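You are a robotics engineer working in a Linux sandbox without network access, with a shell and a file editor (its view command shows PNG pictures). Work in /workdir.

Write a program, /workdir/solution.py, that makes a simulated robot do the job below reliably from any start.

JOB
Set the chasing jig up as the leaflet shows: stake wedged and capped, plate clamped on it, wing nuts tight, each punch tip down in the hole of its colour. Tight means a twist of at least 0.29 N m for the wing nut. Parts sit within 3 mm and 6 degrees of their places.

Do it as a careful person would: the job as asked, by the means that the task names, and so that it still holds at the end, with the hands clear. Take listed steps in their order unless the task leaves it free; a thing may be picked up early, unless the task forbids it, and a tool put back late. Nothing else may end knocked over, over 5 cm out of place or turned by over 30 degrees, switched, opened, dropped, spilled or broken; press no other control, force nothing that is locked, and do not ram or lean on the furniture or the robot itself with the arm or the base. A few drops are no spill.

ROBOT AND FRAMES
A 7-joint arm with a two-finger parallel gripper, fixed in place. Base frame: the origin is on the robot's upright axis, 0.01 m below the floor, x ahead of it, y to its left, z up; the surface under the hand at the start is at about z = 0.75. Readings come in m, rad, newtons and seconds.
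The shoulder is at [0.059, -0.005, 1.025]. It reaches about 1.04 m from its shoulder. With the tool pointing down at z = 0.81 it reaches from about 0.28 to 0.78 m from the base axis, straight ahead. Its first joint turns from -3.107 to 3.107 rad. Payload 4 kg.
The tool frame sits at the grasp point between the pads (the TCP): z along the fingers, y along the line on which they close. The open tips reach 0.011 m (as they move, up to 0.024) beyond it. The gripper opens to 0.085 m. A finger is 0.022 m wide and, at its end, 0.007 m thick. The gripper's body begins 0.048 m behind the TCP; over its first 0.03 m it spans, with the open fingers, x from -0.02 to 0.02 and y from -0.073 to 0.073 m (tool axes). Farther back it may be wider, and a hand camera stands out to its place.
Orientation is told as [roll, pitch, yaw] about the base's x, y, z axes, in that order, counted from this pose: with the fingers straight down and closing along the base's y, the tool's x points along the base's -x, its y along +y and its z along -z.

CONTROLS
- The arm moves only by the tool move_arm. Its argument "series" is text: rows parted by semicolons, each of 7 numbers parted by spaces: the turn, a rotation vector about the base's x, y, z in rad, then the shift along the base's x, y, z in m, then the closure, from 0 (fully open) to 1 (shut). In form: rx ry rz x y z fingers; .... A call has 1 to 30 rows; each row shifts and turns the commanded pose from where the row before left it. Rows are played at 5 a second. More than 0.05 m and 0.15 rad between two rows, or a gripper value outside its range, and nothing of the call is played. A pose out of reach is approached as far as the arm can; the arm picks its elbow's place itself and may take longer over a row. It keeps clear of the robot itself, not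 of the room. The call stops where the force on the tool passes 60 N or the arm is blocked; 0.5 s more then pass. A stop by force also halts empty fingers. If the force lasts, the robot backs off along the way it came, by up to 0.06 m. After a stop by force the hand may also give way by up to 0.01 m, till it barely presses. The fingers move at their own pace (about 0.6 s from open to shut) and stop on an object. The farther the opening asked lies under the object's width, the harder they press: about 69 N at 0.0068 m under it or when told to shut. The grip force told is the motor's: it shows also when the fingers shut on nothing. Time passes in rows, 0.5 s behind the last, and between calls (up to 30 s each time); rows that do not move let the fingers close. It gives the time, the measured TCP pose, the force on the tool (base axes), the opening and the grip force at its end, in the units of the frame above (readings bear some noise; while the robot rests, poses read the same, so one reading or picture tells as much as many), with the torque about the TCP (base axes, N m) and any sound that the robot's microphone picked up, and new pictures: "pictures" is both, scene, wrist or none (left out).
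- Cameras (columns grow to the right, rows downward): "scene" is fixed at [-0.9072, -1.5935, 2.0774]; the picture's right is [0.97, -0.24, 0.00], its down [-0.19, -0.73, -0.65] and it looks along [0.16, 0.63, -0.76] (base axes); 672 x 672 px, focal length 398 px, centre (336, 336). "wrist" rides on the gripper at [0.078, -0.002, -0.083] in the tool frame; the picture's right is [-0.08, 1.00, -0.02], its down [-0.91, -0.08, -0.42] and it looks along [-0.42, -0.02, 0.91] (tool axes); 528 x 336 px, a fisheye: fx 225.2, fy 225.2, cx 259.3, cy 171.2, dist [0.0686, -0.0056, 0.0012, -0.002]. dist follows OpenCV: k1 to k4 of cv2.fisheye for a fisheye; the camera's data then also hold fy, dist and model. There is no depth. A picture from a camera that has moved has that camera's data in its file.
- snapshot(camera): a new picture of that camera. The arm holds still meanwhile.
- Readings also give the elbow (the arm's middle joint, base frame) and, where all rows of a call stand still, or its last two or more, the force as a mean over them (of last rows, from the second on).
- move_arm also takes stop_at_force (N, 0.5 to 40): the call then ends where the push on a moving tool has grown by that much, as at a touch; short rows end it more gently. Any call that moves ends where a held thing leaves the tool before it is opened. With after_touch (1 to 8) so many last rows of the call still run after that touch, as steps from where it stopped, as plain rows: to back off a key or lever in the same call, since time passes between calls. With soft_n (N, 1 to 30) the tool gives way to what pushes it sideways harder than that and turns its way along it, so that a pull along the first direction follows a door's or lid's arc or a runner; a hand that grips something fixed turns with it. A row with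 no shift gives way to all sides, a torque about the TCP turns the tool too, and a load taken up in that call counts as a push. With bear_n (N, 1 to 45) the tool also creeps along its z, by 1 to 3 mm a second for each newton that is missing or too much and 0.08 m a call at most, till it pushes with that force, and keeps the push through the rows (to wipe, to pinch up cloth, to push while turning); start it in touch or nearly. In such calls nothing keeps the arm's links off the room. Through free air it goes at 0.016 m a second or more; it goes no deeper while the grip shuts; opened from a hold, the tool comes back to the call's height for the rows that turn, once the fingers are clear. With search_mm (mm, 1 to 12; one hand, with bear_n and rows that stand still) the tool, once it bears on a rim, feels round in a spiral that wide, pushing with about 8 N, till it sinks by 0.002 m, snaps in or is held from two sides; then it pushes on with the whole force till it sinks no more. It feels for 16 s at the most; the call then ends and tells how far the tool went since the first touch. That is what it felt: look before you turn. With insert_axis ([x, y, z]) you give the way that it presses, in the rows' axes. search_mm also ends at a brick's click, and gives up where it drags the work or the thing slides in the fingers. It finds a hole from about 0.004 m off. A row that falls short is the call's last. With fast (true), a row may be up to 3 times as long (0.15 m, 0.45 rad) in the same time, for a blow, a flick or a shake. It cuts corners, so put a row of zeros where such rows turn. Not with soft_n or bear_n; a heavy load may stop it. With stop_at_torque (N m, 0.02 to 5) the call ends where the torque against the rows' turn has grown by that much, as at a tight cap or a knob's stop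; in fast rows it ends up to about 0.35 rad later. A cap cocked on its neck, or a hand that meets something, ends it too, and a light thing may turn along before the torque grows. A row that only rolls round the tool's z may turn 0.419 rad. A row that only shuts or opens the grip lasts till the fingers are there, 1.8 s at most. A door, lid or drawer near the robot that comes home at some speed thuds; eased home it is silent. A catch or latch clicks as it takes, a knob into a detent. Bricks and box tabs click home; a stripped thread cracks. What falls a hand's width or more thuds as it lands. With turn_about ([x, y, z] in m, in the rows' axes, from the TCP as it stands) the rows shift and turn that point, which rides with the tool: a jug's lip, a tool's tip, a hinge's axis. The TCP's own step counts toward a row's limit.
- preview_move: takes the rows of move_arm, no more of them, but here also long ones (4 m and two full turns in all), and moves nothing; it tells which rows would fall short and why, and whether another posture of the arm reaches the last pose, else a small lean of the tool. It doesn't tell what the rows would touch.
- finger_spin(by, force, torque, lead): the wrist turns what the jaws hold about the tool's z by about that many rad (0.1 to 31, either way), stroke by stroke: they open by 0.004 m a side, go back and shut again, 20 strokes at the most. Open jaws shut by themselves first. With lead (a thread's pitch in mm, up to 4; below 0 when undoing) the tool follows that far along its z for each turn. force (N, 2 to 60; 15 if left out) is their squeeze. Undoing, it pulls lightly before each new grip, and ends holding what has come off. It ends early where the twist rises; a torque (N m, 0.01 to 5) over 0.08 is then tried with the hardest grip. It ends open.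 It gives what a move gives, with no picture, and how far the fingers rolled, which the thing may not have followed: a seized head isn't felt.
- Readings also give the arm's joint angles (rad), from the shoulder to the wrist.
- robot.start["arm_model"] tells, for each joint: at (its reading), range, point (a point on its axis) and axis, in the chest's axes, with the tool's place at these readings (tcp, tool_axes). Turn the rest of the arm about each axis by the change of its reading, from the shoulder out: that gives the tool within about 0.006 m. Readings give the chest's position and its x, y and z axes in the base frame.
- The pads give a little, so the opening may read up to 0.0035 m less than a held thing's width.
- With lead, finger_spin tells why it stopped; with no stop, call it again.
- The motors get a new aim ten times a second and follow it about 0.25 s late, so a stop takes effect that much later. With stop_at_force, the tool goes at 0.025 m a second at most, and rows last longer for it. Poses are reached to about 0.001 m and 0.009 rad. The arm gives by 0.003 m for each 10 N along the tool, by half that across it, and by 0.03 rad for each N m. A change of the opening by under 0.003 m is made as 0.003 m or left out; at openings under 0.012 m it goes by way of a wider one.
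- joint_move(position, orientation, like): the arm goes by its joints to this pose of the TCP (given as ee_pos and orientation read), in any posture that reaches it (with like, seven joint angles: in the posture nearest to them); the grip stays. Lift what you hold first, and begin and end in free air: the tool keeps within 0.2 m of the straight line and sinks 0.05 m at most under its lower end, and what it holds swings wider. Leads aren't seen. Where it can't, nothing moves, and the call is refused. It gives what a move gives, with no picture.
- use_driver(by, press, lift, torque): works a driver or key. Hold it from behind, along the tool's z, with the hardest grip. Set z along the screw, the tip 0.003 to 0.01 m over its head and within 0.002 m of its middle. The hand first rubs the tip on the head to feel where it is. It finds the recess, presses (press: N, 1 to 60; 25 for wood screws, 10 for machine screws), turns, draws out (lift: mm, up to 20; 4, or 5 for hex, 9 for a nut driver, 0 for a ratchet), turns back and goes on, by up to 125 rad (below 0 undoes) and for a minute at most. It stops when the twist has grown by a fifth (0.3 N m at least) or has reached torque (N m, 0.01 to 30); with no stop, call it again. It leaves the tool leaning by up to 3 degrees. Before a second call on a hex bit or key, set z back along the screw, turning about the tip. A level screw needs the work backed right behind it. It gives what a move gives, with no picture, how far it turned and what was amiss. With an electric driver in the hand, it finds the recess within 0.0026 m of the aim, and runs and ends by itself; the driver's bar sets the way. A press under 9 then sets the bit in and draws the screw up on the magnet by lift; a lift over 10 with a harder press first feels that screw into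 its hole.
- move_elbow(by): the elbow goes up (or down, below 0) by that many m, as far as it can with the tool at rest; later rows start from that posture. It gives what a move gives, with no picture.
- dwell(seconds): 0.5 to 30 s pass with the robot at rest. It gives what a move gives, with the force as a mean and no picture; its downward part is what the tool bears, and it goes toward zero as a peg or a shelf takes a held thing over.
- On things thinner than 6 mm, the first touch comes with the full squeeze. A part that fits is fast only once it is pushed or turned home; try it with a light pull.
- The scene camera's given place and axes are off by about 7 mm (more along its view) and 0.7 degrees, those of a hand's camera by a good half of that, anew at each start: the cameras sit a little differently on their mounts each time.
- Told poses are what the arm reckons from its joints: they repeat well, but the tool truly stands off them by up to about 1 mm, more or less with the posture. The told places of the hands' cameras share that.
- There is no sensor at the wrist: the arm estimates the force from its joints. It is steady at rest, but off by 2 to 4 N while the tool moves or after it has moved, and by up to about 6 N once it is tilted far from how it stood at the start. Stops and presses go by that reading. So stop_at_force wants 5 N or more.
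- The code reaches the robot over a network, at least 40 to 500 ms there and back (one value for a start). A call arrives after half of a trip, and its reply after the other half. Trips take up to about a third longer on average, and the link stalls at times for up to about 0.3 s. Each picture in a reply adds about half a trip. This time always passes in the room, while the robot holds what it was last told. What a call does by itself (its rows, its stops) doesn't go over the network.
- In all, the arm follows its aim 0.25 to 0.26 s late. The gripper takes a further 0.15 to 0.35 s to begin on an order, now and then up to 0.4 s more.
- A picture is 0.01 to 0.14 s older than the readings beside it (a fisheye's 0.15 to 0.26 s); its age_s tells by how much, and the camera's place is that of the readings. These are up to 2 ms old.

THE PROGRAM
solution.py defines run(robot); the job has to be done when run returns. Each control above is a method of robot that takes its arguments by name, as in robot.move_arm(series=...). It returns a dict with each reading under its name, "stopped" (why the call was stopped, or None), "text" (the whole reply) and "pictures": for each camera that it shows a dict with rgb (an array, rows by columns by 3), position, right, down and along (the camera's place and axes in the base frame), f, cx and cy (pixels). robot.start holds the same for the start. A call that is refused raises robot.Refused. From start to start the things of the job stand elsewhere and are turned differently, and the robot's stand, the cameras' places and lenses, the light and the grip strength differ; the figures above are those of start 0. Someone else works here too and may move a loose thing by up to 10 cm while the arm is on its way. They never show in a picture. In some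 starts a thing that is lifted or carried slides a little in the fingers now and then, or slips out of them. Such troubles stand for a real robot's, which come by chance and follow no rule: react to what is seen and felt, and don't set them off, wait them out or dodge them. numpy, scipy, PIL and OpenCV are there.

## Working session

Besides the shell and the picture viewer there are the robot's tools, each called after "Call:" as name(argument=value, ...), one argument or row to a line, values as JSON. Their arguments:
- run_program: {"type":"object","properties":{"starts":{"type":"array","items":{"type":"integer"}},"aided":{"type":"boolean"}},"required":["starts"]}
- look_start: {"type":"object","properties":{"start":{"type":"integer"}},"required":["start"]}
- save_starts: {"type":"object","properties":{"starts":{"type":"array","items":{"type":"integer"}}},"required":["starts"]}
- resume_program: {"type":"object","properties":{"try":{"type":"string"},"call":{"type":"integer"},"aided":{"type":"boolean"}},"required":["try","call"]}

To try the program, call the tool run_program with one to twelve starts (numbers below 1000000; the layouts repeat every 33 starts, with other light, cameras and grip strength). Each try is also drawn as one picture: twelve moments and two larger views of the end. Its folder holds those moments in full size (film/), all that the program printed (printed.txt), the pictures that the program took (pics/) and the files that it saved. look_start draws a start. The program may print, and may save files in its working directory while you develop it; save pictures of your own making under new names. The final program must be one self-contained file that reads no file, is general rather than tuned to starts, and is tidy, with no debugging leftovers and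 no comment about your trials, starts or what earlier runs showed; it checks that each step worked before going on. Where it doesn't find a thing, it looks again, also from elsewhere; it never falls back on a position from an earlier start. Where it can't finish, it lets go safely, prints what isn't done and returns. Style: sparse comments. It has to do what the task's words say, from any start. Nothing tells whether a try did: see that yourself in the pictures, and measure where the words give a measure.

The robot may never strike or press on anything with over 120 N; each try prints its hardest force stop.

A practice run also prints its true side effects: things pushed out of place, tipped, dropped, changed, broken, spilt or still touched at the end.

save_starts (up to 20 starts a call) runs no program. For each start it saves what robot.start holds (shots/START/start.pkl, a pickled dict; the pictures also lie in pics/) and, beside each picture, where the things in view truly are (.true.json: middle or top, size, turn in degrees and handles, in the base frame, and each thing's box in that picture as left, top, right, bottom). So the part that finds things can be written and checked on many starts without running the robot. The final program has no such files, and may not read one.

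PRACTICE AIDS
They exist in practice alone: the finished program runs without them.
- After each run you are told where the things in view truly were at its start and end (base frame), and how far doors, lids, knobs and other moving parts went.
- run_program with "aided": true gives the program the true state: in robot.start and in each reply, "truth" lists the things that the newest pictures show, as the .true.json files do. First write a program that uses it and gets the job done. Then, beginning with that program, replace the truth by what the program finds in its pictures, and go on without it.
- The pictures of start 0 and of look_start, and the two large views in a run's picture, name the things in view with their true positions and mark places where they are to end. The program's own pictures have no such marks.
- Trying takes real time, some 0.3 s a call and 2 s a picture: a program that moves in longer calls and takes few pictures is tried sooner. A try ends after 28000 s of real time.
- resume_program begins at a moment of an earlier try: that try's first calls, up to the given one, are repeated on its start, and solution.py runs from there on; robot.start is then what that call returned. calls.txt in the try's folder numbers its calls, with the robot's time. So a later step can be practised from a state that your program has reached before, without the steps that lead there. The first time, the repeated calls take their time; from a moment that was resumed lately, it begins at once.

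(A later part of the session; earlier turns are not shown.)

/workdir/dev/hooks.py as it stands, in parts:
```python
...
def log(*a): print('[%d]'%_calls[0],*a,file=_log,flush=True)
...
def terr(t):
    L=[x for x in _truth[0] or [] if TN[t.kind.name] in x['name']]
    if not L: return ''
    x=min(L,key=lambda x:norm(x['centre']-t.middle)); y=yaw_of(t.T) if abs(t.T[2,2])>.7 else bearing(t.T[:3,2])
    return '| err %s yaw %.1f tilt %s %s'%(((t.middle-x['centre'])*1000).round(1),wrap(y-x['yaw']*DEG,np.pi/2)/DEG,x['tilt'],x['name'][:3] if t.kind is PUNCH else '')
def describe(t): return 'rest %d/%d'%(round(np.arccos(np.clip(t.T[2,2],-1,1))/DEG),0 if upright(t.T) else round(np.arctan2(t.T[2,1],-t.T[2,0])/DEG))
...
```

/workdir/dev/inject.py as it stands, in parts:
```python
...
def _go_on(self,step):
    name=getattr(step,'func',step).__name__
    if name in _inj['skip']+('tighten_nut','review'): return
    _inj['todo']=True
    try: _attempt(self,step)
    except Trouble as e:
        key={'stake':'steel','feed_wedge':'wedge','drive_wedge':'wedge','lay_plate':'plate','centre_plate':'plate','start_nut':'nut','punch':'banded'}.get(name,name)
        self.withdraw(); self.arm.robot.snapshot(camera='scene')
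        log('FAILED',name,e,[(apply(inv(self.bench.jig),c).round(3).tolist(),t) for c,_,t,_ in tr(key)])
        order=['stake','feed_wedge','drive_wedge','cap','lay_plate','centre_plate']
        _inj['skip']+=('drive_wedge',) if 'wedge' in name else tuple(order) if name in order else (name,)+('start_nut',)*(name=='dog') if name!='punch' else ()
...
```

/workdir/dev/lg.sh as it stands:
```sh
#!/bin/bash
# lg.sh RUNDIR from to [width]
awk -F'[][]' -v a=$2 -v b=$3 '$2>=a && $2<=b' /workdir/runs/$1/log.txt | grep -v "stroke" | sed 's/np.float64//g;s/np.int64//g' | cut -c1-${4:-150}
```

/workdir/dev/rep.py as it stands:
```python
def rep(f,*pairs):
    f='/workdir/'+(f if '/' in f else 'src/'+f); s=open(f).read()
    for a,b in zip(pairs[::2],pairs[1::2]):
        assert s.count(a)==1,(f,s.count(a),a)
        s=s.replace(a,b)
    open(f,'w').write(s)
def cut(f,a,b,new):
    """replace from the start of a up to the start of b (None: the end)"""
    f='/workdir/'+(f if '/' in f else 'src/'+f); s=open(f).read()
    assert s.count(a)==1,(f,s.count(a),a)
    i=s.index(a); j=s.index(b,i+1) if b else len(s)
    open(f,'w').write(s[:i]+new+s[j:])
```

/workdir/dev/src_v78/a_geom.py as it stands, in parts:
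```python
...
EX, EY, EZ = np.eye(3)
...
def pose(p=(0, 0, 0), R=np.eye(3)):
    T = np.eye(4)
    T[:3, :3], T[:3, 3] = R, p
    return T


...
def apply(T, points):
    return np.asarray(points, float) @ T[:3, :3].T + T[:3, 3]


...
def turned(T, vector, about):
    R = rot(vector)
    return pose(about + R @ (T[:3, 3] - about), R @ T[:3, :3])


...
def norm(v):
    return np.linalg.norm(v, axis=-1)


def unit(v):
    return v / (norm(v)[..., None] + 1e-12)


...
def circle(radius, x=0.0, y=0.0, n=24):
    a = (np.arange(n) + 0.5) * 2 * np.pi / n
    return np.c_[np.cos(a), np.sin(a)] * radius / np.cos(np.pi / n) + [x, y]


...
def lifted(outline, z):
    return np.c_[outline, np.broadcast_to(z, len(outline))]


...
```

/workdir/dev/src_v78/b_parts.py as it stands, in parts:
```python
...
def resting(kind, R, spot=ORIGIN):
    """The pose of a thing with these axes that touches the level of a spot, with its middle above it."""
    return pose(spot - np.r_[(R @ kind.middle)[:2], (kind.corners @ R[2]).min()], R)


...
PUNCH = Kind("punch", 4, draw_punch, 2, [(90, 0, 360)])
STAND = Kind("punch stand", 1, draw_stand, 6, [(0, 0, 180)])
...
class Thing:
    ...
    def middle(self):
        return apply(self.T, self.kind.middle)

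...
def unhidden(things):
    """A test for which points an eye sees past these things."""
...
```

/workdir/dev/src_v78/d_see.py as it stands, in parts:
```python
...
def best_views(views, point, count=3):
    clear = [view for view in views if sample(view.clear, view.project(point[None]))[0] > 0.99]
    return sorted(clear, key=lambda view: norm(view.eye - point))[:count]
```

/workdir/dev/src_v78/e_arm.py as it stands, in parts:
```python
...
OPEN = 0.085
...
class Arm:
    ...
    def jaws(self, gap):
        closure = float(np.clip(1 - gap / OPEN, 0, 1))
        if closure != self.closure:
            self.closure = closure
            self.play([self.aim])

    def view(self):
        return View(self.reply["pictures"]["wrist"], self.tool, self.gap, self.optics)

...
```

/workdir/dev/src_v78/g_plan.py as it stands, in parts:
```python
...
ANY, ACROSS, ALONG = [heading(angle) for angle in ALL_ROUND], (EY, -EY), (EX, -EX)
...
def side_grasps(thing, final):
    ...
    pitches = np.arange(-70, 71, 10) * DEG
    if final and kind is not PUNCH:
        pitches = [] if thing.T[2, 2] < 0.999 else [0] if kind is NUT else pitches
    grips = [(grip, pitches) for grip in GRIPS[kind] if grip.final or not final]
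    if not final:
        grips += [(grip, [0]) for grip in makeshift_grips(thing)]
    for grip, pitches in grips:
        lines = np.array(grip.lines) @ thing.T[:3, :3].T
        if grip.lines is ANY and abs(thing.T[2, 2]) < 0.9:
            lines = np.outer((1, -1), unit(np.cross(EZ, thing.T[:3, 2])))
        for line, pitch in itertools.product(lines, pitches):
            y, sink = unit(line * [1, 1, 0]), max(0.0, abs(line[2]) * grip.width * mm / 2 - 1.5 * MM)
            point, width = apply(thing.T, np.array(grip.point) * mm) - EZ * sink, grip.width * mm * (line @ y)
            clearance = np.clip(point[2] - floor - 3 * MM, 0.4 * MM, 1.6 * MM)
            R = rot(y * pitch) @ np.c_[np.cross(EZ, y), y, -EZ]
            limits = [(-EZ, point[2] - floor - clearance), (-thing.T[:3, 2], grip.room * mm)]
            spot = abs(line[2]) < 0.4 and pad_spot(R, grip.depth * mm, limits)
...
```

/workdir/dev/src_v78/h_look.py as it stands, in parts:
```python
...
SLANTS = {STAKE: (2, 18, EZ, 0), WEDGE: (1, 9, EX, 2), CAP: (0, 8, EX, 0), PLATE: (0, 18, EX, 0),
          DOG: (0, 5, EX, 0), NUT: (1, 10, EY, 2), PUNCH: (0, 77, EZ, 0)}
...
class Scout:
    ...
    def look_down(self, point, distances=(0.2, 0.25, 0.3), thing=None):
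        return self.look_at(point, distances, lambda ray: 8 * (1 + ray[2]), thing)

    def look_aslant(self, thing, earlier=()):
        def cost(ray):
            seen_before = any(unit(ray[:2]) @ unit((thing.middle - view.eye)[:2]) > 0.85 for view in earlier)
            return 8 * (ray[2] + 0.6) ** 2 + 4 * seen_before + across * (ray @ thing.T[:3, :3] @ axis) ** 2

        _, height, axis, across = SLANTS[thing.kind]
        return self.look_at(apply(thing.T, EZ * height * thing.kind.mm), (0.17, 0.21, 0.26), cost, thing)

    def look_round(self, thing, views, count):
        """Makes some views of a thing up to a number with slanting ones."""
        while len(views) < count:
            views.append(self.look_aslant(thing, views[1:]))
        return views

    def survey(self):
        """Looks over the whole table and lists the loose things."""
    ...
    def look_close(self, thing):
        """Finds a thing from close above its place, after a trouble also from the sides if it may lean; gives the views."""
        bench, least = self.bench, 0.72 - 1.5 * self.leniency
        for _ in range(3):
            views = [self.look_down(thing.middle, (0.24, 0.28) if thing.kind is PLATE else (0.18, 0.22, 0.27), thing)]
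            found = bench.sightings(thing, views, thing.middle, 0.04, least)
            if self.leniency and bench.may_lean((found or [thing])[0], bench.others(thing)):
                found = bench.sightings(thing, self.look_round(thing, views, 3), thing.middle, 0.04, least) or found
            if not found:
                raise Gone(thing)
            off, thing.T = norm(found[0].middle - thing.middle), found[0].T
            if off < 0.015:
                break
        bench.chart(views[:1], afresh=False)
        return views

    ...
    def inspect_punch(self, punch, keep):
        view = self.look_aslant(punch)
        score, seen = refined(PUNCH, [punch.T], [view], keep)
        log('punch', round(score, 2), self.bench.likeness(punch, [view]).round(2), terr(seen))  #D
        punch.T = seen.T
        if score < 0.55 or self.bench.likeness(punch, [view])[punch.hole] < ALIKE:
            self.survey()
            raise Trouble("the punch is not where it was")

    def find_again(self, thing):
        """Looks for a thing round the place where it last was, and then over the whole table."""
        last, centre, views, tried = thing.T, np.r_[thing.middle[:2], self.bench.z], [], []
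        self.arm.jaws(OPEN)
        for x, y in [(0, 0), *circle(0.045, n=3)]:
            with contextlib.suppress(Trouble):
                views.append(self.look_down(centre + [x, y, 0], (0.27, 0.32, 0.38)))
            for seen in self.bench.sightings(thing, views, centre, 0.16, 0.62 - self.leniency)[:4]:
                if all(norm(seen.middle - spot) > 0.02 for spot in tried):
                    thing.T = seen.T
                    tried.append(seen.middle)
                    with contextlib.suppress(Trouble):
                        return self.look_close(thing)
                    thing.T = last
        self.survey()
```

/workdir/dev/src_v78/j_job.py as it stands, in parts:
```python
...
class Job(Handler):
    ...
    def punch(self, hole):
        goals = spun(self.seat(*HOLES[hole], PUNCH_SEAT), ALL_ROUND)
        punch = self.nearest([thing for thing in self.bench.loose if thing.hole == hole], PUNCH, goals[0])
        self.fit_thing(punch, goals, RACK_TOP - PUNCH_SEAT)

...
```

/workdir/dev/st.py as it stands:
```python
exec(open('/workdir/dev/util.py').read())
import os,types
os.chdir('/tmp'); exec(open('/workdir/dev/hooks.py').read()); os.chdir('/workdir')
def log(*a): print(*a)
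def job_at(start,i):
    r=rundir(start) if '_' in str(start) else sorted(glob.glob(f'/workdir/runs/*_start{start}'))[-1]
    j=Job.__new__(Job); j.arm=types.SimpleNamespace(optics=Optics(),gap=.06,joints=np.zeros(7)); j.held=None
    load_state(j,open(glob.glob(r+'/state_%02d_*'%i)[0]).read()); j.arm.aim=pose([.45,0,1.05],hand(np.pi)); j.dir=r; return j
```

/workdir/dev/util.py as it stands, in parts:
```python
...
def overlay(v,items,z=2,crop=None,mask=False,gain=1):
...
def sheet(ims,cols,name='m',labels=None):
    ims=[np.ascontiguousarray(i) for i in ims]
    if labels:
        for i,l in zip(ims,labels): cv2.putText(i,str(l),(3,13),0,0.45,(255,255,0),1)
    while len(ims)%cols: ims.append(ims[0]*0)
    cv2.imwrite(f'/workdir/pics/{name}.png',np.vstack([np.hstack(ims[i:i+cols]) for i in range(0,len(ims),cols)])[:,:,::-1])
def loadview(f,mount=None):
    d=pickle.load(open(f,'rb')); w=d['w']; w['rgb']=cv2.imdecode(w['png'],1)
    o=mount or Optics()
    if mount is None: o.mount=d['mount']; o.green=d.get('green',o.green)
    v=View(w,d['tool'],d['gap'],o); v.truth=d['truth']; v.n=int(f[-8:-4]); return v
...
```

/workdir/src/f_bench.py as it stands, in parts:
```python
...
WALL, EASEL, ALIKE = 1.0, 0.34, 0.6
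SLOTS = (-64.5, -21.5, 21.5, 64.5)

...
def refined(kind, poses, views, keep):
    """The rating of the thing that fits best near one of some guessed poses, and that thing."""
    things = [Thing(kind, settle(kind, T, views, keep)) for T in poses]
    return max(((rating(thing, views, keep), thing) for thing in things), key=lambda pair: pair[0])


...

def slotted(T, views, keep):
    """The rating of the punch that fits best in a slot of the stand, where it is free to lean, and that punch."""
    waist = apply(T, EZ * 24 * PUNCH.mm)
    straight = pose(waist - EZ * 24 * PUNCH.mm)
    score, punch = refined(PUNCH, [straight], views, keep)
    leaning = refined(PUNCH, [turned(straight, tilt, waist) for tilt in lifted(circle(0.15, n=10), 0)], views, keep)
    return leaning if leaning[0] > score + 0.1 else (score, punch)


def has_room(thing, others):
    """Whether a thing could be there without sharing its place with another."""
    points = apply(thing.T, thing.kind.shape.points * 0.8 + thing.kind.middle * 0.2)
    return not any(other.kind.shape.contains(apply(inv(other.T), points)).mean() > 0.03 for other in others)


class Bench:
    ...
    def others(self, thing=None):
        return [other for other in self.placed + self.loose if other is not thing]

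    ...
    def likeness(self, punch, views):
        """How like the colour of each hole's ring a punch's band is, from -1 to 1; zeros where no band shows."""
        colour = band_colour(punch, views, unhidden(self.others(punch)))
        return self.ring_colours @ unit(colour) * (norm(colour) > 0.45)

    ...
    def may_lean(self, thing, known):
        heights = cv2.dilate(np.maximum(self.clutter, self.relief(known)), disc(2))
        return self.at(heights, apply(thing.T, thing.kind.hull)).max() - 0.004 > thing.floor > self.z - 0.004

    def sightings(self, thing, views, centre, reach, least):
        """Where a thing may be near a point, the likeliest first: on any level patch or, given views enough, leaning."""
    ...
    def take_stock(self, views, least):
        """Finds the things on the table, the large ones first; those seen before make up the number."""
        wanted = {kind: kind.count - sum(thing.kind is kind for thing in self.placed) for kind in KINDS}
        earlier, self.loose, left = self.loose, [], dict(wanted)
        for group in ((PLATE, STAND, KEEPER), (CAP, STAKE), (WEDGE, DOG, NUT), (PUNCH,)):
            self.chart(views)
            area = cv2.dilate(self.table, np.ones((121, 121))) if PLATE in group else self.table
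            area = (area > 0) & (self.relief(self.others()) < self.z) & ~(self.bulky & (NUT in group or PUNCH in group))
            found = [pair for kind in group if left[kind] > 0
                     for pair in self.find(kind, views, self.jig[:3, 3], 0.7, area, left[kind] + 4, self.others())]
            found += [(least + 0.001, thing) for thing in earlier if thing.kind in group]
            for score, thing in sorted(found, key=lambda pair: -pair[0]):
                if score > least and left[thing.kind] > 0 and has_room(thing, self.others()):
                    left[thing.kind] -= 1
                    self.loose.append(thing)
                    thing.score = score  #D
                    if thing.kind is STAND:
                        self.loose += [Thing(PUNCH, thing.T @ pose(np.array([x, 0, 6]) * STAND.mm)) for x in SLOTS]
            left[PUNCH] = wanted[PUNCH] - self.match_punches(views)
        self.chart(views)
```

```bash
cd /workdir && cat > /tmp/e.py <<'E'
exec(open('/workdir/dev/rep.py').read())
cut('f_bench.py','def slotted(','def has_room','''def slotted(T, views, keep):
    """The rating of the punch that fits best in a slot of the stand, where it is free to lean, and that punch."""
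    waist = apply(T, EZ * 24 * PUNCH.mm)
    straight = pose(waist - EZ * 24 * PUNCH.mm)
    found = refined(PUNCH, [straight], views, keep)
    leaning = [turned(straight, tilt, waist) for tilt in lifted(circle(0.15, n=10), 0)]
    return found if found[0] > 0.65 else refined(PUNCH, [straight] + leaning, views, keep)


''')
rep('f_bench.py','''                        self.loose += [Thing(PUNCH, thing.T @ pose(np.array([x, 0, 6]) * STAND.mm)) for x in SLOTS]
''','''                        near, keep = best_views(views, thing.middle, 4), unhidden(self.others())
                        self.loose += [slotted(thing.T @ pose(slot * STAND.mm), near, keep)[1] for slot in SLOTS]
''','SLOTS = (-64.5, -21.5, 21.5, 64.5)','SLOTS = np.array([(x, 0, 6) for x in (-64.5, -21.5, 21.5, 64.5)])')
rep('h_look.py','''    def look_aslant(self, thing, earlier=()):
        def cost(ray):
            seen_before = any(unit(ray[:2]) @ unit((thing.middle - view.eye)[:2]) > 0.85 for view in earlier)
''','''    def look_aslant(self, thing, views=()):
        def cost(ray):
            seen_before = any(unit(ray[:2]) @ unit(other[:2]) > 0.85 and other[2] > -0.85 for other in earlier)
''','''        _, height, axis, across = SLANTS[thing.kind]
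''','''        _, height, axis, across = SLANTS[thing.kind]
        earlier = [unit(thing.middle - view.eye) for view in views]
''','self.look_aslant(thing, views[1:])','self.look_aslant(thing, views)',
'''        view = self.look_aslant(punch)
        score, seen = refined(PUNCH, [punch.T], [view], keep)
        log('punch', round(score, 2), self.bench.likeness(punch, [view]).round(2), terr(seen))  #D
        punch.T = seen.T
        if score < 0.55 or self.bench.likeness(punch, [view])[punch.hole] < ALIKE:
''','''        views = [self.look_aslant(punch)]
        score, seen = slotted(punch.T, views, keep)
        if score > 0.55 and (score < 0.8 or seen.T[2, 2] < 0.999):
            score, seen = slotted(punch.T, self.look_round(punch, views, 3), keep)
        log('punch', round(score, 2), self.bench.likeness(seen, views).round(2), describe(seen), len(views), terr(seen))  #D
        punch.T = seen.T
        if score < 0.55 or self.bench.likeness(punch, views)[punch.hole] < ALIKE:
''',
'''after a trouble also from the sides if it may lean; gives the views."""''','''after a trouble also from the sides; gives the views."""''',
'''            if self.leniency and bench.may_lean((found or [thing])[0], bench.others(thing)):
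                found = bench.sightings(thing, self.look_round(thing, views, 3), thing.middle, 0.04, least) or found
''','''            if self.leniency and (found or bench.may_lean(thing, bench.others(thing))):
                found = bench.sightings(thing, self.look_round(thing, views, 3), thing.middle, 0.04, least - 0.08)
''')
rep('g_plan.py','if grip.lines is ANY and abs(thing.T[2, 2]) < 0.9:','if grip.lines is ANY and abs(thing.T[2, 2]) < 0.995:')
E
python3 /tmp/e.py; dev/lg.sh 078_start3071 183 260 150 | grep -v stock | head -30; python3 dev/show.py 78_3071 3 1 189 191 193
```

```text
[185] INJECT cap 0.99
[185] TROUBLE injected
[186] DROPPED cap at [0.5088 0.1627 0.1561] from [0.6215 0.4944]
[186] TROUBLE the cap is not where it was
[199]   propped 0.29 rest 14/0 20 True True | err [-82.1 -44.1   7.3] yaw 1.3 tilt 90 
[199]   propped 0.4 rest 41/176 14 True False | err [-234.4 -198.    10.9] yaw 2.3 tilt 90 
[199]   propped 0.4 rest 29/-77 7 True False | err [-241.5 -136.2    0.2] yaw 7.8 tilt 90 
[203]   propped 0.29 rest 14/0 20 True True | err [-82.1 -44.1   7.3] yaw 1.3 tilt 90 
[203]   propped 0.4 rest 35/-178 14 True False | err [-232.5 -198.4    9.2] yaw 9.5 tilt 90 
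[203]   propped 0.47 rest 18/0 6 True False | err [-241.1 -136.6   -5.3] yaw 1.2 tilt 90 
[224] sighted cap 0.04 0.77 rest 0/0 0 | err [ 186.9 -428.9  -19.3] yaw 3.0 tilt 90 
[224] plan cap inf
[229] dragged cap 22.5 [-30.  52.   0.] lean 17 [0.  0.8 1.8]
[233] sighted cap 0.16 0.78 rest 0/0 0 | err [ 187.5 -430.4  -19.3] yaw 3.0 tilt 90 
[235] sighted cap 0.04 0.75 rest 0/0 0 | err [ 187.3 -429.5  -19.3] yaw 3.0 tilt 90 
[237] sighted cap 0.04 0.73 rest 0/0 0 | err [ 186.4 -428.7  -19.3] yaw 3.0 tilt 90 
[237] plan cap inf
[242] dragged cap 22.5 [-30.  52.   0.] lean 17 [ 1.9  0.  -0.2]
[246] sighted cap 0.16 0.75 rest 0/0 0 | err [ 187.4 -430.8  -19.3] yaw 3.0 tilt 90 
[248] sighted cap 0.04 0.69 rest 0/0 0 | err [ 187.9 -429.6  -19.3] yaw 3.0 tilt 90 
[250] sighted cap 0.04 0.75 rest 0/0 0 | err [ 187.3 -428.5  -19.3] yaw 3.0 tilt 90 
[250] plan cap inf
[255] dragged cap 22.6 [-30.  52.   0.] lean 17 [1.1 2.2 0.7]
[260] sighted cap 0.16 0.79 rest 0/0 0 | err [ 187.8 -429.8  -19.3] yaw 3.0 tilt 90 Traceback (most recent call last):
  File "/workdir/dev/show.py", line 4, in <module>
    V=[loadview(f) for f in fs]; sheet([overlay(v,[],float(sys.argv[3])) for v in V],int(sys.argv[2]),labels=[v.n for v in V])
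       ~~~~~~~~^^^
  File "<string>", line 33, in loadview
FileNotFoundError: [Errno 2] No such file or directory: '/workdir/runs/078_start3071/v0189.pkl'
```

```bash
cd /workdir && cat > /tmp/b.py <<'E'
exec(open('/workdir/dev/st.py').read())
j=job_at('78_3071',5); b=j.bench; c=np.array([0.665,0.318,0.761])
V=[loadview(f) for f in sorted(glob.glob(j.dir+'/v*.pkl')) if 187<=int(f[-8:-4])<=490]
V=best_views(V,c,8); print([v.n for v in V])
sheet([overlay(v,[],3,(c,50)) for v in V],4,labels=[v.n for v in V])
E
python3 /tmp/b.py
```

```text
[195, 285, 212, 421, 419, 283, 287, 214]
```

View /workdir/pics/m.png

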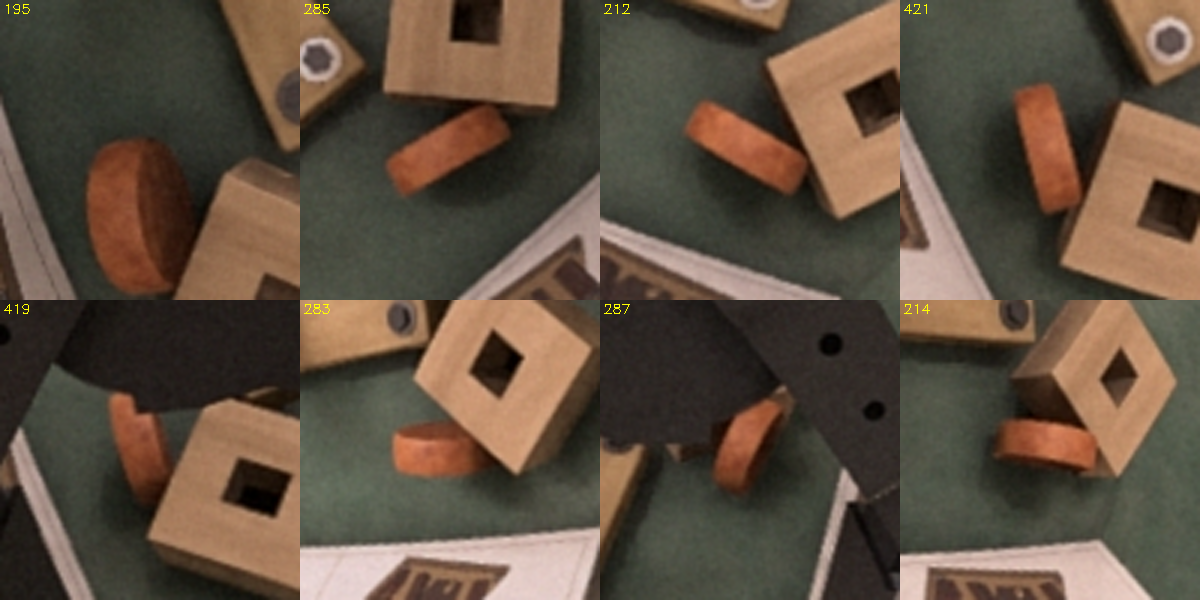

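```bash
cd /workdir && cat > /tmp/e.py <<'E'
exec(open('/workdir/dev/rep.py').read())
cut('h_look.py','    def find_again(',None,'''    def find_again(self, thing):
        """Looks for a thing round the place where it last was, and then over the whole table."""
        last, centre, views, tried = thing.T, np.r_[thing.middle[:2], self.bench.z], [], []
        fallen = thing.T = resting(thing.kind, last[:3, :3], centre)
        self.arm.jaws(OPEN)
        for x, y in [(0, 0), *circle(0.045, n=3)]:
            with contextlib.suppress(Trouble):
                views.append(self.look_down(centre + [x, y, 0], (0.27, 0.32, 0.38)))
            for seen in self.bench.sightings(thing, views, centre, 0.16, 0.62 - self.leniency)[:4]:
                if all(norm(seen.middle - spot) > 0.02 for spot in tried):
                    thing.T = seen.T
                    tried.append(seen.middle)
                    with contextlib.suppress(Trouble):
                        return self.look_close(thing)
                    thing.T = fallen
        thing.T = last
        self.survey()
''')
rep('dev/inject.py',"_inj['todo']=True\n","_inj['todo']=name=='start_nut' or np.random.default_rng(_calls[0]).random()<.5\n")
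E
python3 /tmp/e.py; dev/exp.sh dev/inject.py
```

```text
(no output)
```

Call:
run_program(
  starts=[3075,3076,3077,3078,3079,3080,3081,3082],
  aided=true,
)

```text
start 3075: the program ran to its end; ended at 2210 s after 927 calls; force stops 0; side effects: none; picture: runs/079_start3075/film.png
truly, at the start (base frame, m): round steel stake middle [0.58, 0.653, 0.774], turned -74.0 degrees; pale wedge middle [0.252, 0.717, 0.747], turned 116.0 degrees; leather cap middle [0.655, 0.295, 0.746], turned 89.0 degrees; fish scale plate middle [0.337, 0.498, 0.746], turned 169.0 degrees; clamp dog middle [0.524, 0.048, 0.742], turned 55.0 degrees; clamp dog middle [0.426, 0.006, 0.742], turned -93.0 degrees; clamp dog middle [0.631, -0.127, 0.742], turned 88.0 degrees; red banded punch middle [0.685, 0.01, 0.79], turned -101.0 degrees; yellow banded punch middle [0.69, 0.052, 0.79], turned -55.0 degrees; green banded punch middle [0.695, 0.094, 0.79], turned 66.0 degrees; blue banded punch middle [0.7, 0.135, 0.79], turned 91.0 degrees; wing nut middle [0.302, 0.187, 0.745], turned -73.0 degrees; wing nut middle [0.584, 0.082, 0.745], turned 5.0 degrees; wing nut middle [0.511, -0.173, 0.745], turned 62.0 degrees
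truly, at the end (base frame, m): fish scale plate middle [0.466, 0.263, 0.857], turned 153.0 degrees; clamp dog middle [0.555, 0.282, 0.871], turned 11.0 degrees; clamp dog middle [0.404, 0.332, 0.871], turned 132.0 degrees; clamp dog middle [0.436, 0.177, 0.871], turned -109.0 degrees; red banded punch middle [0.447, 0.1, 0.807], turned -75.0 degrees; yellow banded punch middle [0.491, 0.11, 0.807], turned -19.0 degrees; green banded punch middle [0.533, 0.118, 0.807], turned 32.0 degrees; blue banded punch middle [0.576, 0.127, 0.807], turned 87.0 degrees; wing nut middle [0.404, 0.333, 0.892], turned 42.0 degrees; wing nut middle [0.557, 0.282, 0.892], turned -154.0 degrees; wing nut middle [0.436, 0.175, 0.892], turned -153.0 degrees; punch stand middle [0.691, 0.071, 0.762], turned -97.0 degrees; stake keeper middle [0.597, 0.51, 0.756], turned -71.0 degrees
The chasing jig is set up.

start 3076: the program ran to its end; ended at 2765 s after 1145 calls; force stops 0; side effects: none; picture: runs/079_start3076/film.png
truly, at the start (base frame, m): round steel stake middle [0.347, 0.692, 0.774], turned -51.0 degrees; pale wedge middle [0.054, 0.598, 0.745], turned 134.0 degrees; fish scale plate middle [0.196, 0.46, 0.744], turned -21.0 degrees; clamp dog middle [0.225, 0.251, 0.739], turned 96.0 degrees; clamp dog middle [0.5, 0.057, 0.739], turned 14.0 degrees; clamp dog middle [0.546, -0.191, 0.739], turned -116.0 degrees; red banded punch middle [0.663, 0.033, 0.792], turned -158.0 degrees; yellow banded punch middle [0.691, -0.004, 0.792], turned 76.0 degrees; green banded punch middle [0.608, 0.106, 0.792], turned 170.0 degrees; blue banded punch middle [0.635, 0.07, 0.792], turned 178.0 degrees; wing nut middle [0.388, -0.001, 0.742], turned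 148.0 degrees; wing nut middle [0.338, 0.093, 0.742], turned 141.0 degrees; wing nut middle [0.681, -0.076, 0.742], turned 32.0 degrees; punch stand middle [0.649, 0.051, 0.761], turned -53.0 degrees
truly, at the end (base frame, m): pale wedge middle [0.35, 0.287, 0.793], turned -54.0 degrees; fish scale plate middle [0.367, 0.299, 0.865], turned -41.0 degrees; clamp dog middle [0.274, 0.34, 0.881], turned 156.0 degrees; clamp dog middle [0.449, 0.358, 0.881], turned 36.0 degrees; clamp dog middle [0.376, 0.198, 0.881], turned -85.0 degrees; red banded punch middle [0.421, 0.128, 0.811], turned -155.0 degrees; yellow banded punch middle [0.46, 0.156, 0.811], turned 98.0 degrees; green banded punch middle [0.499, 0.184, 0.811], turned -166.0 degrees; blue banded punch middle [0.539, 0.211, 0.811], turned 141.0 degrees; wing nut middle [0.273, 0.341, 0.904], turned -131.0 degrees; wing nut middle [0.45, 0.358, 0.904], turned -144.0 degrees; wing nut middle [0.376, 0.196, 0.904], turned -160.0 degrees; stake keeper middle [0.293, 0.551, 0.755], turned -44.0 degrees; leaflet middle [0.63, 0.453, 0.868], turned -44.0 degrees
The chasing jig is set up.

start 3077: the program ran to its end; ended at 2361 s after 1017 calls; force stops 0; side effects: none; picture: runs/079_start3077/film.png
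truly, at the start (base frame, m): round steel stake middle [0.283, 0.226, 0.772], turned -94.0 degrees; pale wedge middle [0.509, 0.592, 0.744], turned -3.0 degrees; leather cap middle [0.583, 0.648, 0.743], turned 75.0 degrees; fish scale plate middle [0.344, 0.503, 0.743], turned 35.0 degrees; clamp dog middle [0.556, -0.327, 0.738], turned -169.0 degrees; clamp dog middle [0.666, -0.019, 0.738], turned -145.0 degrees; clamp dog middle [0.331, -0.012, 0.738], turned 78.0 degrees; red banded punch middle [0.476, -0.172, 0.789], turned 156.0 degrees; yellow banded punch middle [0.48, -0.127, 0.789], turned -130.0 degrees; green banded punch middle [0.483, -0.083, 0.789], turned 173.0 degrees; blue banded punch middle [0.472, -0.216, 0.789], turned -48.0 degrees; wing nut middle [0.575, -0.133, 0.741], turned 96.0 degrees; wing nut middle [0.454, -0.3, 0.741], turned 170.0 degrees; wing nut middle [0.589, -0.189, 0.741], turned -21.0 degrees; punch stand middle [0.478, -0.149, 0.76], turned -95.0 degrees
truly, at the end (base frame, m): pale wedge middle [0.421, 0.186, 0.79], turned -87.0 degrees; fish scale plate middle [0.439, 0.188, 0.86], turned -7.0 degrees; clamp dog middle [0.396, 0.099, 0.875], turned -116.0 degrees; clamp dog middle [0.537, 0.193, 0.875], turned 4.0 degrees; clamp dog middle [0.386, 0.268, 0.875], turned 123.0 degrees; red banded punch middle [0.396, 0.02, 0.807], turned -176.0 degrees; yellow banded punch middle [0.444, 0.022, 0.807], turned 79.0 degrees; green banded punch middle [0.489, 0.025, 0.807], turned -146.0 degrees; blue banded punch middle [0.536, 0.028, 0.807], turned -161.0 degrees; wing nut middle [0.538, 0.193, 0.898], turned -161.0 degrees; wing nut middle [0.395, 0.098, 0.898], turned -162.0 degrees; wing nut middle [0.385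, 0.269, 0.898], turned -147.0 degrees; stake keeper middle [0.578, 0.436, 0.754], turned -72.0 degrees; leaflet middle [0.763, 0.276, 0.869], turned -89.0 degrees; punch stand middle [0.478, -0.15, 0.76], turned -95.0 degrees
The chasing jig is set up.

start 3078: the program ran to its end; ended at 2716 s after 1087 calls; force stops 0; side effects: none; picture: runs/079_start3078/film.png
truly, at the start (base frame, m): round steel stake middle [0.62, 0.314, 0.772], turned 112.0 degrees; pale wedge middle [0.511, 0.427, 0.743], turned -56.0 degrees; leather cap middle [0.296, 0.514, 0.741], turned 21.0 degrees; fish scale plate middle [0.349, 0.26, 0.741], turned -21.0 degrees; clamp dog middle [0.429, -0.216, 0.737], turned -124.0 degrees; clamp dog middle [0.365, -0.352, 0.737], turned 18.0 degrees; clamp dog middle [0.369, -0.47, 0.737], turned 122.0 degrees; red banded punch middle [0.596, -0.361, 0.789], turned -151.0 degrees; yellow banded punch middle [0.565, -0.275, 0.789], turned -173.0 degrees; green banded punch middle [0.581, -0.318, 0.789], turned 56.0 degrees; blue banded punch middle [0.55, -0.231, 0.789], turned -48.0 degrees; wing nut middle [0.457, -0.342, 0.74], turned 29.0 degrees; wing nut middle [0.309, -0.325, 0.74], turned 7.0 degrees; wing nut middle [0.626, -0.036, 0.74], turned -120.0 degrees; punch stand middle [0.573, -0.296, 0.759], turned -70.0 degrees
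truly, at the end (base frame, m): pale wedge middle [0.414, 0.021, 0.79], turned -87.0 degrees; fish scale plate middle [0.433, 0.022, 0.863], turned -48.0 degrees; clamp dog middle [0.534, 0.028, 0.878], turned 3.0 degrees; clamp dog middle [0.377, 0.106, 0.878], turned 124.0 degrees; clamp dog middle [0.388, -0.069, 0.878], turned -116.0 degrees; red banded punch middle [0.389, -0.151, 0.808], turned -131.0 degrees; yellow banded punch middle [0.427, -0.227, 0.738], turned -11.0 degrees; green banded punch middle [0.485, -0.146, 0.808], turned 47.0 degrees; blue banded punch middle [0.55, -0.185, 0.738], turned -89.0 degrees; wing nut middle [0.376, 0.107, 0.901], turned -161.0 degrees; wing nut middle [0.388, -0.07, 0.901], turned 169.0 degrees; wing nut middle [0.535, 0.029, 0.901], turned -176.0 degrees; punch stand middle [0.573, -0.296, 0.759], turned -70.0 degrees; leaflet middle [0.791, 0.046, 0.87], turned -80.0 degrees; stake keeper middle [0.564, 0.234, 0.753], turned -43.0 degrees
The chasing jig is set up.

start 3079: the program ran to its end; ended at 2401 s after 1170 calls; force stops 0; side effects: none; picture: runs/079_start3079/film.png
truly, at the start (base frame, m): round steel stake middle [0.272, 0.698, 0.787], turned -107.0 degrees; pale wedge middle [-0.105, 0.763, 0.76], turned -56.0 degrees; leather cap middle [0.052, 0.798, 0.759], turned 67.0 degrees; fish scale plate middle [0.013, 0.581, 0.759], turned 127.0 degrees; clamp dog middle [0.547, 0.433, 0.755], turned 65.0 degrees; clamp dog middle [0.418, 0.21, 0.755], turned -133.0 degrees; clamp dog middle [0.5, 0.095, 0.755], turned 57.0 degrees; red banded punch middle [0.468, 0.371, 0.803], turned -23.0 degrees; yellow banded punch middle [0.504, 0.348, 0.803], turned -2.0 degrees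; green banded punch middle [0.541, 0.325, 0.803], turned -133.0 degrees; blue banded punch middle [0.577, 0.302, 0.803], turned 179.0 degrees; wing nut middle [0.402, 0.321, 0.758], turned 73.0 degrees; wing nut middle [0.322, 0.297, 0.758], turned 38.0 degrees; wing nut middle [0.237, 0.297, 0.758], turned 27.0 degrees; punch stand middle [0.522, 0.337, 0.775], turned -32.0 degrees; stake keeper middle [0.137, 0.681, 0.789], turned 3.0 degrees
truly, at the end (base frame, m): pale wedge middle [0.229, 0.48, 0.804], turned -46.0 degrees; fish scale plate middle [0.242, 0.492, 0.872], turned 82.0 degrees; clamp dog middle [0.311, 0.558, 0.886], turned 44.0 degrees; clamp dog middle [0.152, 0.52, 0.886], turned 164.0 degrees; clamp dog middle [0.265, 0.401, 0.886], turned -76.0 degrees; red banded punch middle [0.315, 0.343, 0.821], turned -8.0 degrees; yellow banded punch middle [0.348, 0.373, 0.821], turned 42.0 degrees; green banded punch middle [0.381, 0.405, 0.821], turned -139.0 degrees; blue banded punch middle [0.413, 0.435, 0.821], turned -151.0 degrees; wing nut middle [0.265, 0.4, 0.907], turned -122.0 degrees; wing nut middle [0.312, 0.559, 0.907], turned -122.0 degrees; wing nut middle [0.151, 0.52, 0.907], turned 73.0 degrees; stake keeper middle [0.137, 0.681, 0.789], turned 3.0 degrees; punch stand middle [0.522, 0.337, 0.775], turned -32.0 degrees
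The chasing jig is set up.

start 3080: the program ran to its end; ended at 2968 s after 1353 calls; force stops 0; side effects: none; picture: runs/079_start3080/film.png
truly, at the start (base frame, m): round steel stake middle [0.424, 0.573, 0.784], turned 105.0 degrees; pale wedge middle [0.28, 0.529, 0.756], turned -61.0 degrees; leather cap middle [0.174, 0.572, 0.754], turned 23.0 degrees; fish scale plate middle [0.281, 0.399, 0.755], turned -49.0 degrees; clamp dog middle [0.469, -0.127, 0.75], turned 68.0 degrees; clamp dog middle [0.374, -0.088, 0.75], turned 9.0 degrees; clamp dog middle [0.328, -0.271, 0.75], turned -63.0 degrees; red banded punch middle [0.598, -0.149, 0.801], turned -173.0 degrees; yellow banded punch middle [0.608, -0.193, 0.801], turned -83.0 degrees; green banded punch middle [0.619, -0.236, 0.801], turned -144.0 degrees; blue banded punch middle [0.587, -0.105, 0.801], turned -74.0 degrees; wing nut middle [0.271, -0.044, 0.753], turned 97.0 degrees; wing nut middle [0.442, -0.273, 0.753], turned -112.0 degrees; stake keeper middle [0.484, 0.409, 0.766], turned -28.0 degrees; leaflet middle [0.74, 0.349, 0.888], turned -77.0 degrees
truly, at the end (base frame, m): round steel stake middle [0.401, 0.163, 0.818], turned -77.0 degrees; pale wedge middle [0.382, 0.159, 0.802], turned -77.0 degrees; leather cap middle [0.41, 0.365, 0.754], turned 128.0 degrees; fish scale plate middle [0.284, 0.404, 0.755], turned -44.0 degrees; clamp dog middle [0.334, 0.235, 0.889], turned 134.0 degrees; clamp dog middle [0.498, 0.185, 0.889], turned 12.0 degrees; clamp dog middle [0.371, 0.067, 0.889], turned -108.0 degrees; red banded punch middle [0.387, -0.012, 0.82], turned -162.0 degrees; yellow banded punch middle [0.433, -0.002, 0.82], turned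 -38.0 degrees; green banded punch middle [0.479, 0.009, 0.82], turned -127.0 degrees; blue banded punch middle [0.524, 0.019, 0.82], turned 88.0 degrees; wing nut middle [0.333, 0.236, 0.913], turned -135.0 degrees; wing nut middle [0.499, 0.185, 0.913], turned -168.0 degrees; wing nut middle [0.371, 0.067, 0.913], turned 14.0 degrees; stake keeper middle [0.484, 0.409, 0.766], turned -28.0 degrees
The chasing jig is set up.

start 3081: the program ran to its end; ended at 3428 s after 1502 calls; force stops 0; side effects: cb plate was dropped, not set down; cb stake was dropped, not set down; cb dog1 was dropped, not set down; picture: runs/079_start3081/film.png
truly, at the start (base frame, m): round steel stake middle [0.438, 0.387, 0.771], turned -153.0 degrees; leather cap middle [0.257, 0.609, 0.743], turned -67.0 degrees; fish scale plate middle [0.325, 0.496, 0.743], turned 10.0 degrees; clamp dog middle [0.609, 0.17, 0.739], turned -129.0 degrees; clamp dog middle [0.37, -0.267, 0.739], turned 12.0 degrees; clamp dog middle [0.658, 0.024, 0.739], turned -99.0 degrees; red banded punch middle [0.536, -0.046, 0.787], turned -143.0 degrees; yellow banded punch middle [0.548, -0.005, 0.787], turned -16.0 degrees; green banded punch middle [0.525, -0.086, 0.787], turned 34.0 degrees; blue banded punch middle [0.513, -0.127, 0.787], turned 136.0 degrees; wing nut middle [0.313, 0.028, 0.742], turned -43.0 degrees; wing nut middle [0.265, 0.092, 0.742], turned 34.0 degrees; wing nut middle [0.342, -0.079, 0.742], turned -165.0 degrees; punch stand middle [0.531, -0.066, 0.759], turned -106.0 degrees
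truly, at the end (base frame, m): fish scale plate middle [0.399, 0.216, 0.855], turned -6.0 degrees; clamp dog middle [0.488, 0.234, 0.869], turned 10.0 degrees; clamp dog middle [0.367, 0.128, 0.869], turned -109.0 degrees; clamp dog middle [0.337, 0.287, 0.869], turned 131.0 degrees; red banded punch middle [0.377, 0.053, 0.804], turned -133.0 degrees; yellow banded punch middle [0.425, 0.03, 0.74], turned -79.0 degrees; green banded punch middle [0.464, 0.07, 0.804], turned 161.0 degrees; blue banded punch middle [0.507, 0.078, 0.804], turned -64.0 degrees; wing nut middle [0.336, 0.288, 0.892], turned -140.0 degrees; wing nut middle [0.49, 0.234, 0.892], turned -154.0 degrees; wing nut middle [0.366, 0.128, 0.892], turned 25.0 degrees; punch stand middle [0.537, -0.07, 0.759], turned -108.0 degrees; stake keeper middle [0.505, 0.445, 0.754], turned -76.0 degrees
The chasing jig is set up.

start 3082: the program ran to its end; ended at 2961 s after 1113 calls; force stops 0; side effects: none; picture: runs/079_start3082/film.png
truly, at the start (base frame, m): round steel stake middle [0.686, 0.021, 0.777], turned 32.0 degrees; pale wedge middle [0.395, 0.183, 0.747], turned 106.0 degrees; leather cap middle [0.42, 0.387, 0.746], turned -169.0 degrees; fish scale plate middle [0.607, 0.407, 0.746], turned 173.0 degrees; clamp dog middle [0.427, -0.541, 0.741], turned 108.0 degrees; clamp dog middle [0.431, -0.23, 0.741], turned -100.0 degrees; clamp dog middle [0.572, -0.464, 0.741], turned -19.0 degrees; red banded punch middle [0.637, -0.373, 0.795], turned 17.0 degrees; yellow banded punch middle [0.601, -0.236, 0.795], turned -92.0 degrees; green banded punch middle [0.613, -0.282, 0.795], turned 59.0 degrees; blue banded punch middle [0.625, -0.327, 0.795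], turned 113.0 degrees; wing nut middle [0.552, -0.532, 0.745], turned 165.0 degrees; wing nut middle [0.689, -0.113, 0.745], turned 46.0 degrees; wing nut middle [0.358, -0.18, 0.745], turned -23.0 degrees; stake keeper middle [0.581, 0.201, 0.757], turned -89.0 degrees
truly, at the end (base frame, m): pale wedge middle [0.392, -0.008, 0.763], turned 1.0 degrees; fish scale plate middle [0.515, 0.006, 0.87], turned 101.0 degrees; clamp dog middle [0.463, -0.084, 0.886], turned -118.0 degrees; clamp dog middle [0.616, 0.011, 0.886], turned -1.0 degrees; clamp dog middle [0.46, 0.096, 0.886], turned 122.0 degrees; red banded punch middle [0.462, -0.169, 0.814], turned 32.0 degrees; yellow banded punch middle [0.51, -0.167, 0.814], turned -62.0 degrees; green banded punch middle [0.56, -0.166, 0.814], turned 74.0 degrees; blue banded punch middle [0.609, -0.164, 0.814], turned 123.0 degrees; wing nut middle [0.552, -0.532, 0.745], turned 165.0 degrees; wing nut middle [0.618, 0.01, 0.911], turned 1.0 degrees; wing nut middle [0.461, -0.129, 0.773], turned -150.0 degrees; stake keeper middle [0.581, 0.201, 0.757], turned -89.0 degrees; leaflet middle [0.86, 0.033, 0.878], turned -91.0 degrees; punch stand middle [0.619, -0.305, 0.764], turned -75.0 degrees
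The chasing jig is set up.
```

```bash
cd /workdir && cat > dev/inj.sh <<'E'
for d in /workdir/runs/$1_*; do echo "## $d"; grep -E "INJECT|FAILED|Error" $d/log.txt | cut -c1-230 | awk '/INJECT/{printf "%s %s %s; ",$1,$3,$NF} /FAILED|Error/{print ""; print $0}'; echo; done
E
chmod +x dev/inj.sh; dev/inj.sh 079
```

```text
## /workdir/runs/079_start3075
[56] stake 0.7; [149] wedge 0.36; [326] dog 0.6; [425] wing 0.46; [588] wing 0.27; [669] wing 0.73; [747] punch 0.17; [816] punch 0.23; 
## /workdir/runs/079_start3076
[54] stake 0.12; [246] cap 0.91; [429] dog 0.81; [520] wing 0.04; [686] wing 0.24; [869] wing 0.09; [949] punch 0.13; [1066] punch 0.38; 
## /workdir/runs/079_start3077
[56] stake 0.03; [123] wedge 0.6; [252] dog 0.02; [363] wing 0.27; [481] wing 0.86; [596] wing 0.46; [742] punch 0.97; [905] punch 0.35; [971] punch 0.46; 
## /workdir/runs/079_start3078
[56] stake 0.38; [156] cap 0.24; [250] dog 0.33; [390] wing 0.55; [535] wing 0.44; [619] wing 0.75; [760] punch 0.86; [813] punch 0.67; 
[901] FAILED punch the punch can't be taken where it lies [([-0.055, -0.169, 0.076], 0), ([-0.022, -0.247, 0.006], 90), ([0.126, -0.348, 0.057], 0), ([0.101, -0.259, 0.057], 0)]
[942] punch 0.93; 
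[1085] FAILED punch the punch can't be taken where it lies [([-0.055, -0.169, 0.076], 0), ([-0.022, -0.247, 0.006], 90), ([0.041, -0.17, 0.076], 5), ([0.104, -0.213, 0.006], 90)]

## /workdir/runs/079_start3079
[57] stake 0.03; [220] wedge 0.84; [426] dog 0.18; [544] wing 0.05; [663] wing 0.64; [827] wing 0.31; [966] punch 0.02; [1033] punch 0.38; 
## /workdir/runs/079_start3080
[57] stake 0.21; [183] wedge 0.24; [255] cap 0.87; 
[551] FAILED cap the cap is not where it was [([0.045, 0.19, 0.009], 180)]
[610] dog 0.18; [696] wing 0.55; [840] wing 0.96; [1001] wing 0.62; [1107] punch 0.13; [1207] punch 0.04; 
## /workdir/runs/079_start3081
[56] stake 0.4; [175] wedge 0.37; [327] plate 0.38; [391] dog 0.14; [472] dog 0.24; [590] wing 0.64; [743] wing 0.23; [832] wing 0.86; [964] punch 0.58; 
[1181] FAILED punch the punch is not where it was [([-0.05, -0.157, 0.07], 0), ([-0.007, -0.188, 0.006], 90), ([0.073, -0.326, 0.053], 3), ([0.051, -0.361, 0.053], 0)]
[1197] punch 0.84; [1426] punch 0.57; 
## /workdir/runs/079_start3082
[62] stake 0.87; 
[304] FAILED drive_wedge the wedge did not go home [([-0.121, -0.012, 0.027], 84)]
[475] wing 0.36; [590] wing 0.88; 
[947] FAILED start_nut the wing nut is not where it was [([0.028, -0.539, 0.009], 90), ([-0.054, -0.134, 0.037], 180)]
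[962] punch 0.75; 
```

```bash
cd /workdir && dev/lg.sh 079_start3082 60 262 170 | grep -v -E "stock|propped|REFUSED" | head -70
```

```text
[62] INJECT stake 0.87
[62] TROUBLE injected
[63] DROPPED stake at [0.5321 0.0144 0.2487] from [0.6857 0.02  ]
[63] TROUBLE the stake is not where it was
[66] sighted stake 0.16 0.91 rest 79/26 26 | err [-0.9 -2.1  0.5] yaw -6.4 tilt 78 
[68] sighted stake 0.04 0.88 rest 79/27 26 | err [-0.8 -1.6  0.5] yaw -6.0 tilt 78 
[75] sighted stake 0.04 0.89 rest 79/27 25 | err [-0.7 -1.6 -0.2] yaw -6.2 tilt 78 
[79] sighted stake 0.04 0.85 rest 79/27 26 | err [-0.7 -1.5  0.5] yaw -6.3 tilt 78 
[86] sighted stake 0.04 0.88 rest 79/27 25 | err [-0.7 -1.6 -0.2] yaw -6.3 tilt 78 
[86]   alike 
[86]   slant rest 79/27 | err [-0.7 -1.7 -0.5] yaw -6.3 tilt 78 
[86] plan stake inf
[86]   detour righted 5.24
[91] hover stake 0.74 [-0.1  0.2  0.2] | err [-0.8 -1.5 -0.3] yaw -6.0 tilt 78 
[94] gripped stake -0.4 79.8 lean 30
[95] ref [-0.2  0.4 -0.1] | err [-0.9 -1.4 -0.2] yaw -6.3 tilt 78 
[103] reseat stake 1.71 1.72 [-0.3  0.5 -0.1] [ 0.1  0.  -0. ] | err [-0.3 -0.9  0.5] yaw -0.3 tilt 1  gap 0.0
[104] set down 0.8
[110] sighted stake 0.04 1.32 rest 0/0 0 | err [-1.  -0.5 -0.4] yaw 0.1 tilt 0 
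[118] sighted stake 0.04 0.91 rest 0/0 0 | err [-0.1 -0.7 -0.4] yaw -0.9 tilt 0 
[118]   alike 
[118]   slant rest 0/0 | err [-0.2 -0.7 -0.3] yaw -1.0 tilt 0 
[118] plan stake 0.16
[124] hover stake 1.09 [-0.3  0.2 -0. ] | err [-0.5 -0.5 -0.3] yaw 0.4 tilt 0 
[127] gripped stake 0.4 79.2 lean 1
[128] ref [-0.  -0.2  0. ] | err [-0.3 -0.6 -0.1] yaw -0.6 tilt 0 
[131] no way True the held thing left the tool; the commanded pose is now the measured one
[131] TROUBLE the way was not free
[132] DROPPED stake at [0.4268 0.2348 0.2186] from [0.3946 0.2744]
[132] TROUBLE the stake is not where it was
[135] sighted stake 0.16 1.37 rest 0/0 0 | err [ 0.  -0.4 -0.4] yaw -1.5 tilt 0 
[137] sighted stake 0.04 1.35 rest 0/0 0 | err [ 0.2 -0.5 -0.4] yaw 0.3 tilt 0 
[146] sighted stake 0.04 1.03 rest 0/0 0 | err [ 0.3 -0.7 -0.4] yaw -1.7 tilt 0 
[149] sighted stake 0.04 1.34 rest 0/0 0 | err [-0.3 -1.2 -0.4] yaw -0.3 tilt 0 
[155] sighted stake 0.04 1.1 rest 0/0 0 | err [-0.  -0.8 -0.3] yaw -0.1 tilt 0 
[155]   alike 
[155]   slant rest 0/0 | err [ 0.  -0.8 -0.2] yaw -0.1 tilt 0 
[155] plan stake 0.13
[160] hover stake 1.03 [ 0.5 -0.4 -0. ] | err [ 0.6 -1.2 -0.2] yaw -0.8 tilt 0 
[162] gripped stake 0.4 80.5 lean 0
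[163] ref [ 0.  -0.3  0. ] | err [ 0.4 -0.9  0.2] yaw 0.3 tilt 0 
[171] reseat stake 1.31 1.53 [-0.1 -0.1 -2.4] [ 0.2  0.1 -0.1] | err [-0.1 -0.7  2.5] yaw -4.7 tilt 0  gap 0.0
[171] jig shift [ 0.2  0.1 -0. ] 0.92
[175] pressed 56.4 [ 0.8  0.7 56.4] [ 2.4  1.9 -4. ]
[177] searched 3.2 [0.3 0.6 3.2] [ 0.7  1.3 -4.2]
[180] confirm stake 0.79 [ 0.5  0.3 -0. ] | err [-0.7 -1.6 -0.2] yaw -1.7 tilt 0 
[180] ===== 3 feed the wedge t 492.8 cpu 162
[184] sighted wedge 0.04 1.29 rest 0/0 0 | err [-0.1 -1.5 -0.1] yaw -0.5 tilt 0 
[186]   alike [('rest 0/0', (1.27)), ('rest 0/0', (1.0)), ('rest 90/90', (0.95))]
[186]   slant rest 0/0 | err [ 0.1 -1.6 -0.1] yaw -0.4 tilt 0 
[186] plan wedge 2.75
[191] hover wedge 0.67 [ 0.1  2.6 -0. ] | err [-67.8 -19.   -0.1] yaw 0.4 tilt 0 
[193] gripped wedge 0.0 79.9 lean 0
[194] ref [-0.  -0.3  0. ] | err [-67.8 -20.4   0.1] yaw -0.2 tilt 1 
[202] reseat wedge 0.65 0.7 [-0.  -0.2  1.3] [0.  1.1 0.1] | err [70.6  1.5  0.3] yaw 0.3 tilt 1  gap 0.0
[202] jig shift [-0.1  0.   0. ] 0.97
[205] pressed -2.6 [2.6 0.3 0.3] [ 1.8  1.2 -0.6]
[207] ===== 4 drive the wedge t 553.4 cpu 164
[214] pushed wedge -11.1 [0.6 1.6 2.3] lean 0
[217] TROUBLE the wedge did not go home
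[222] pushed wedge -10.6 [2.5 1.4 2. ] lean 0
[225] TROUBLE the wedge did not go home
[231] pushed wedge -11.4 [-0.5  1.4  1. ] lean 0
[234] TROUBLE the wedge did not go home
[256] pushed wedge -13.4 [2.4 0.4 0.1] lean 0
[259] TROUBLE the wedge did not go home
```

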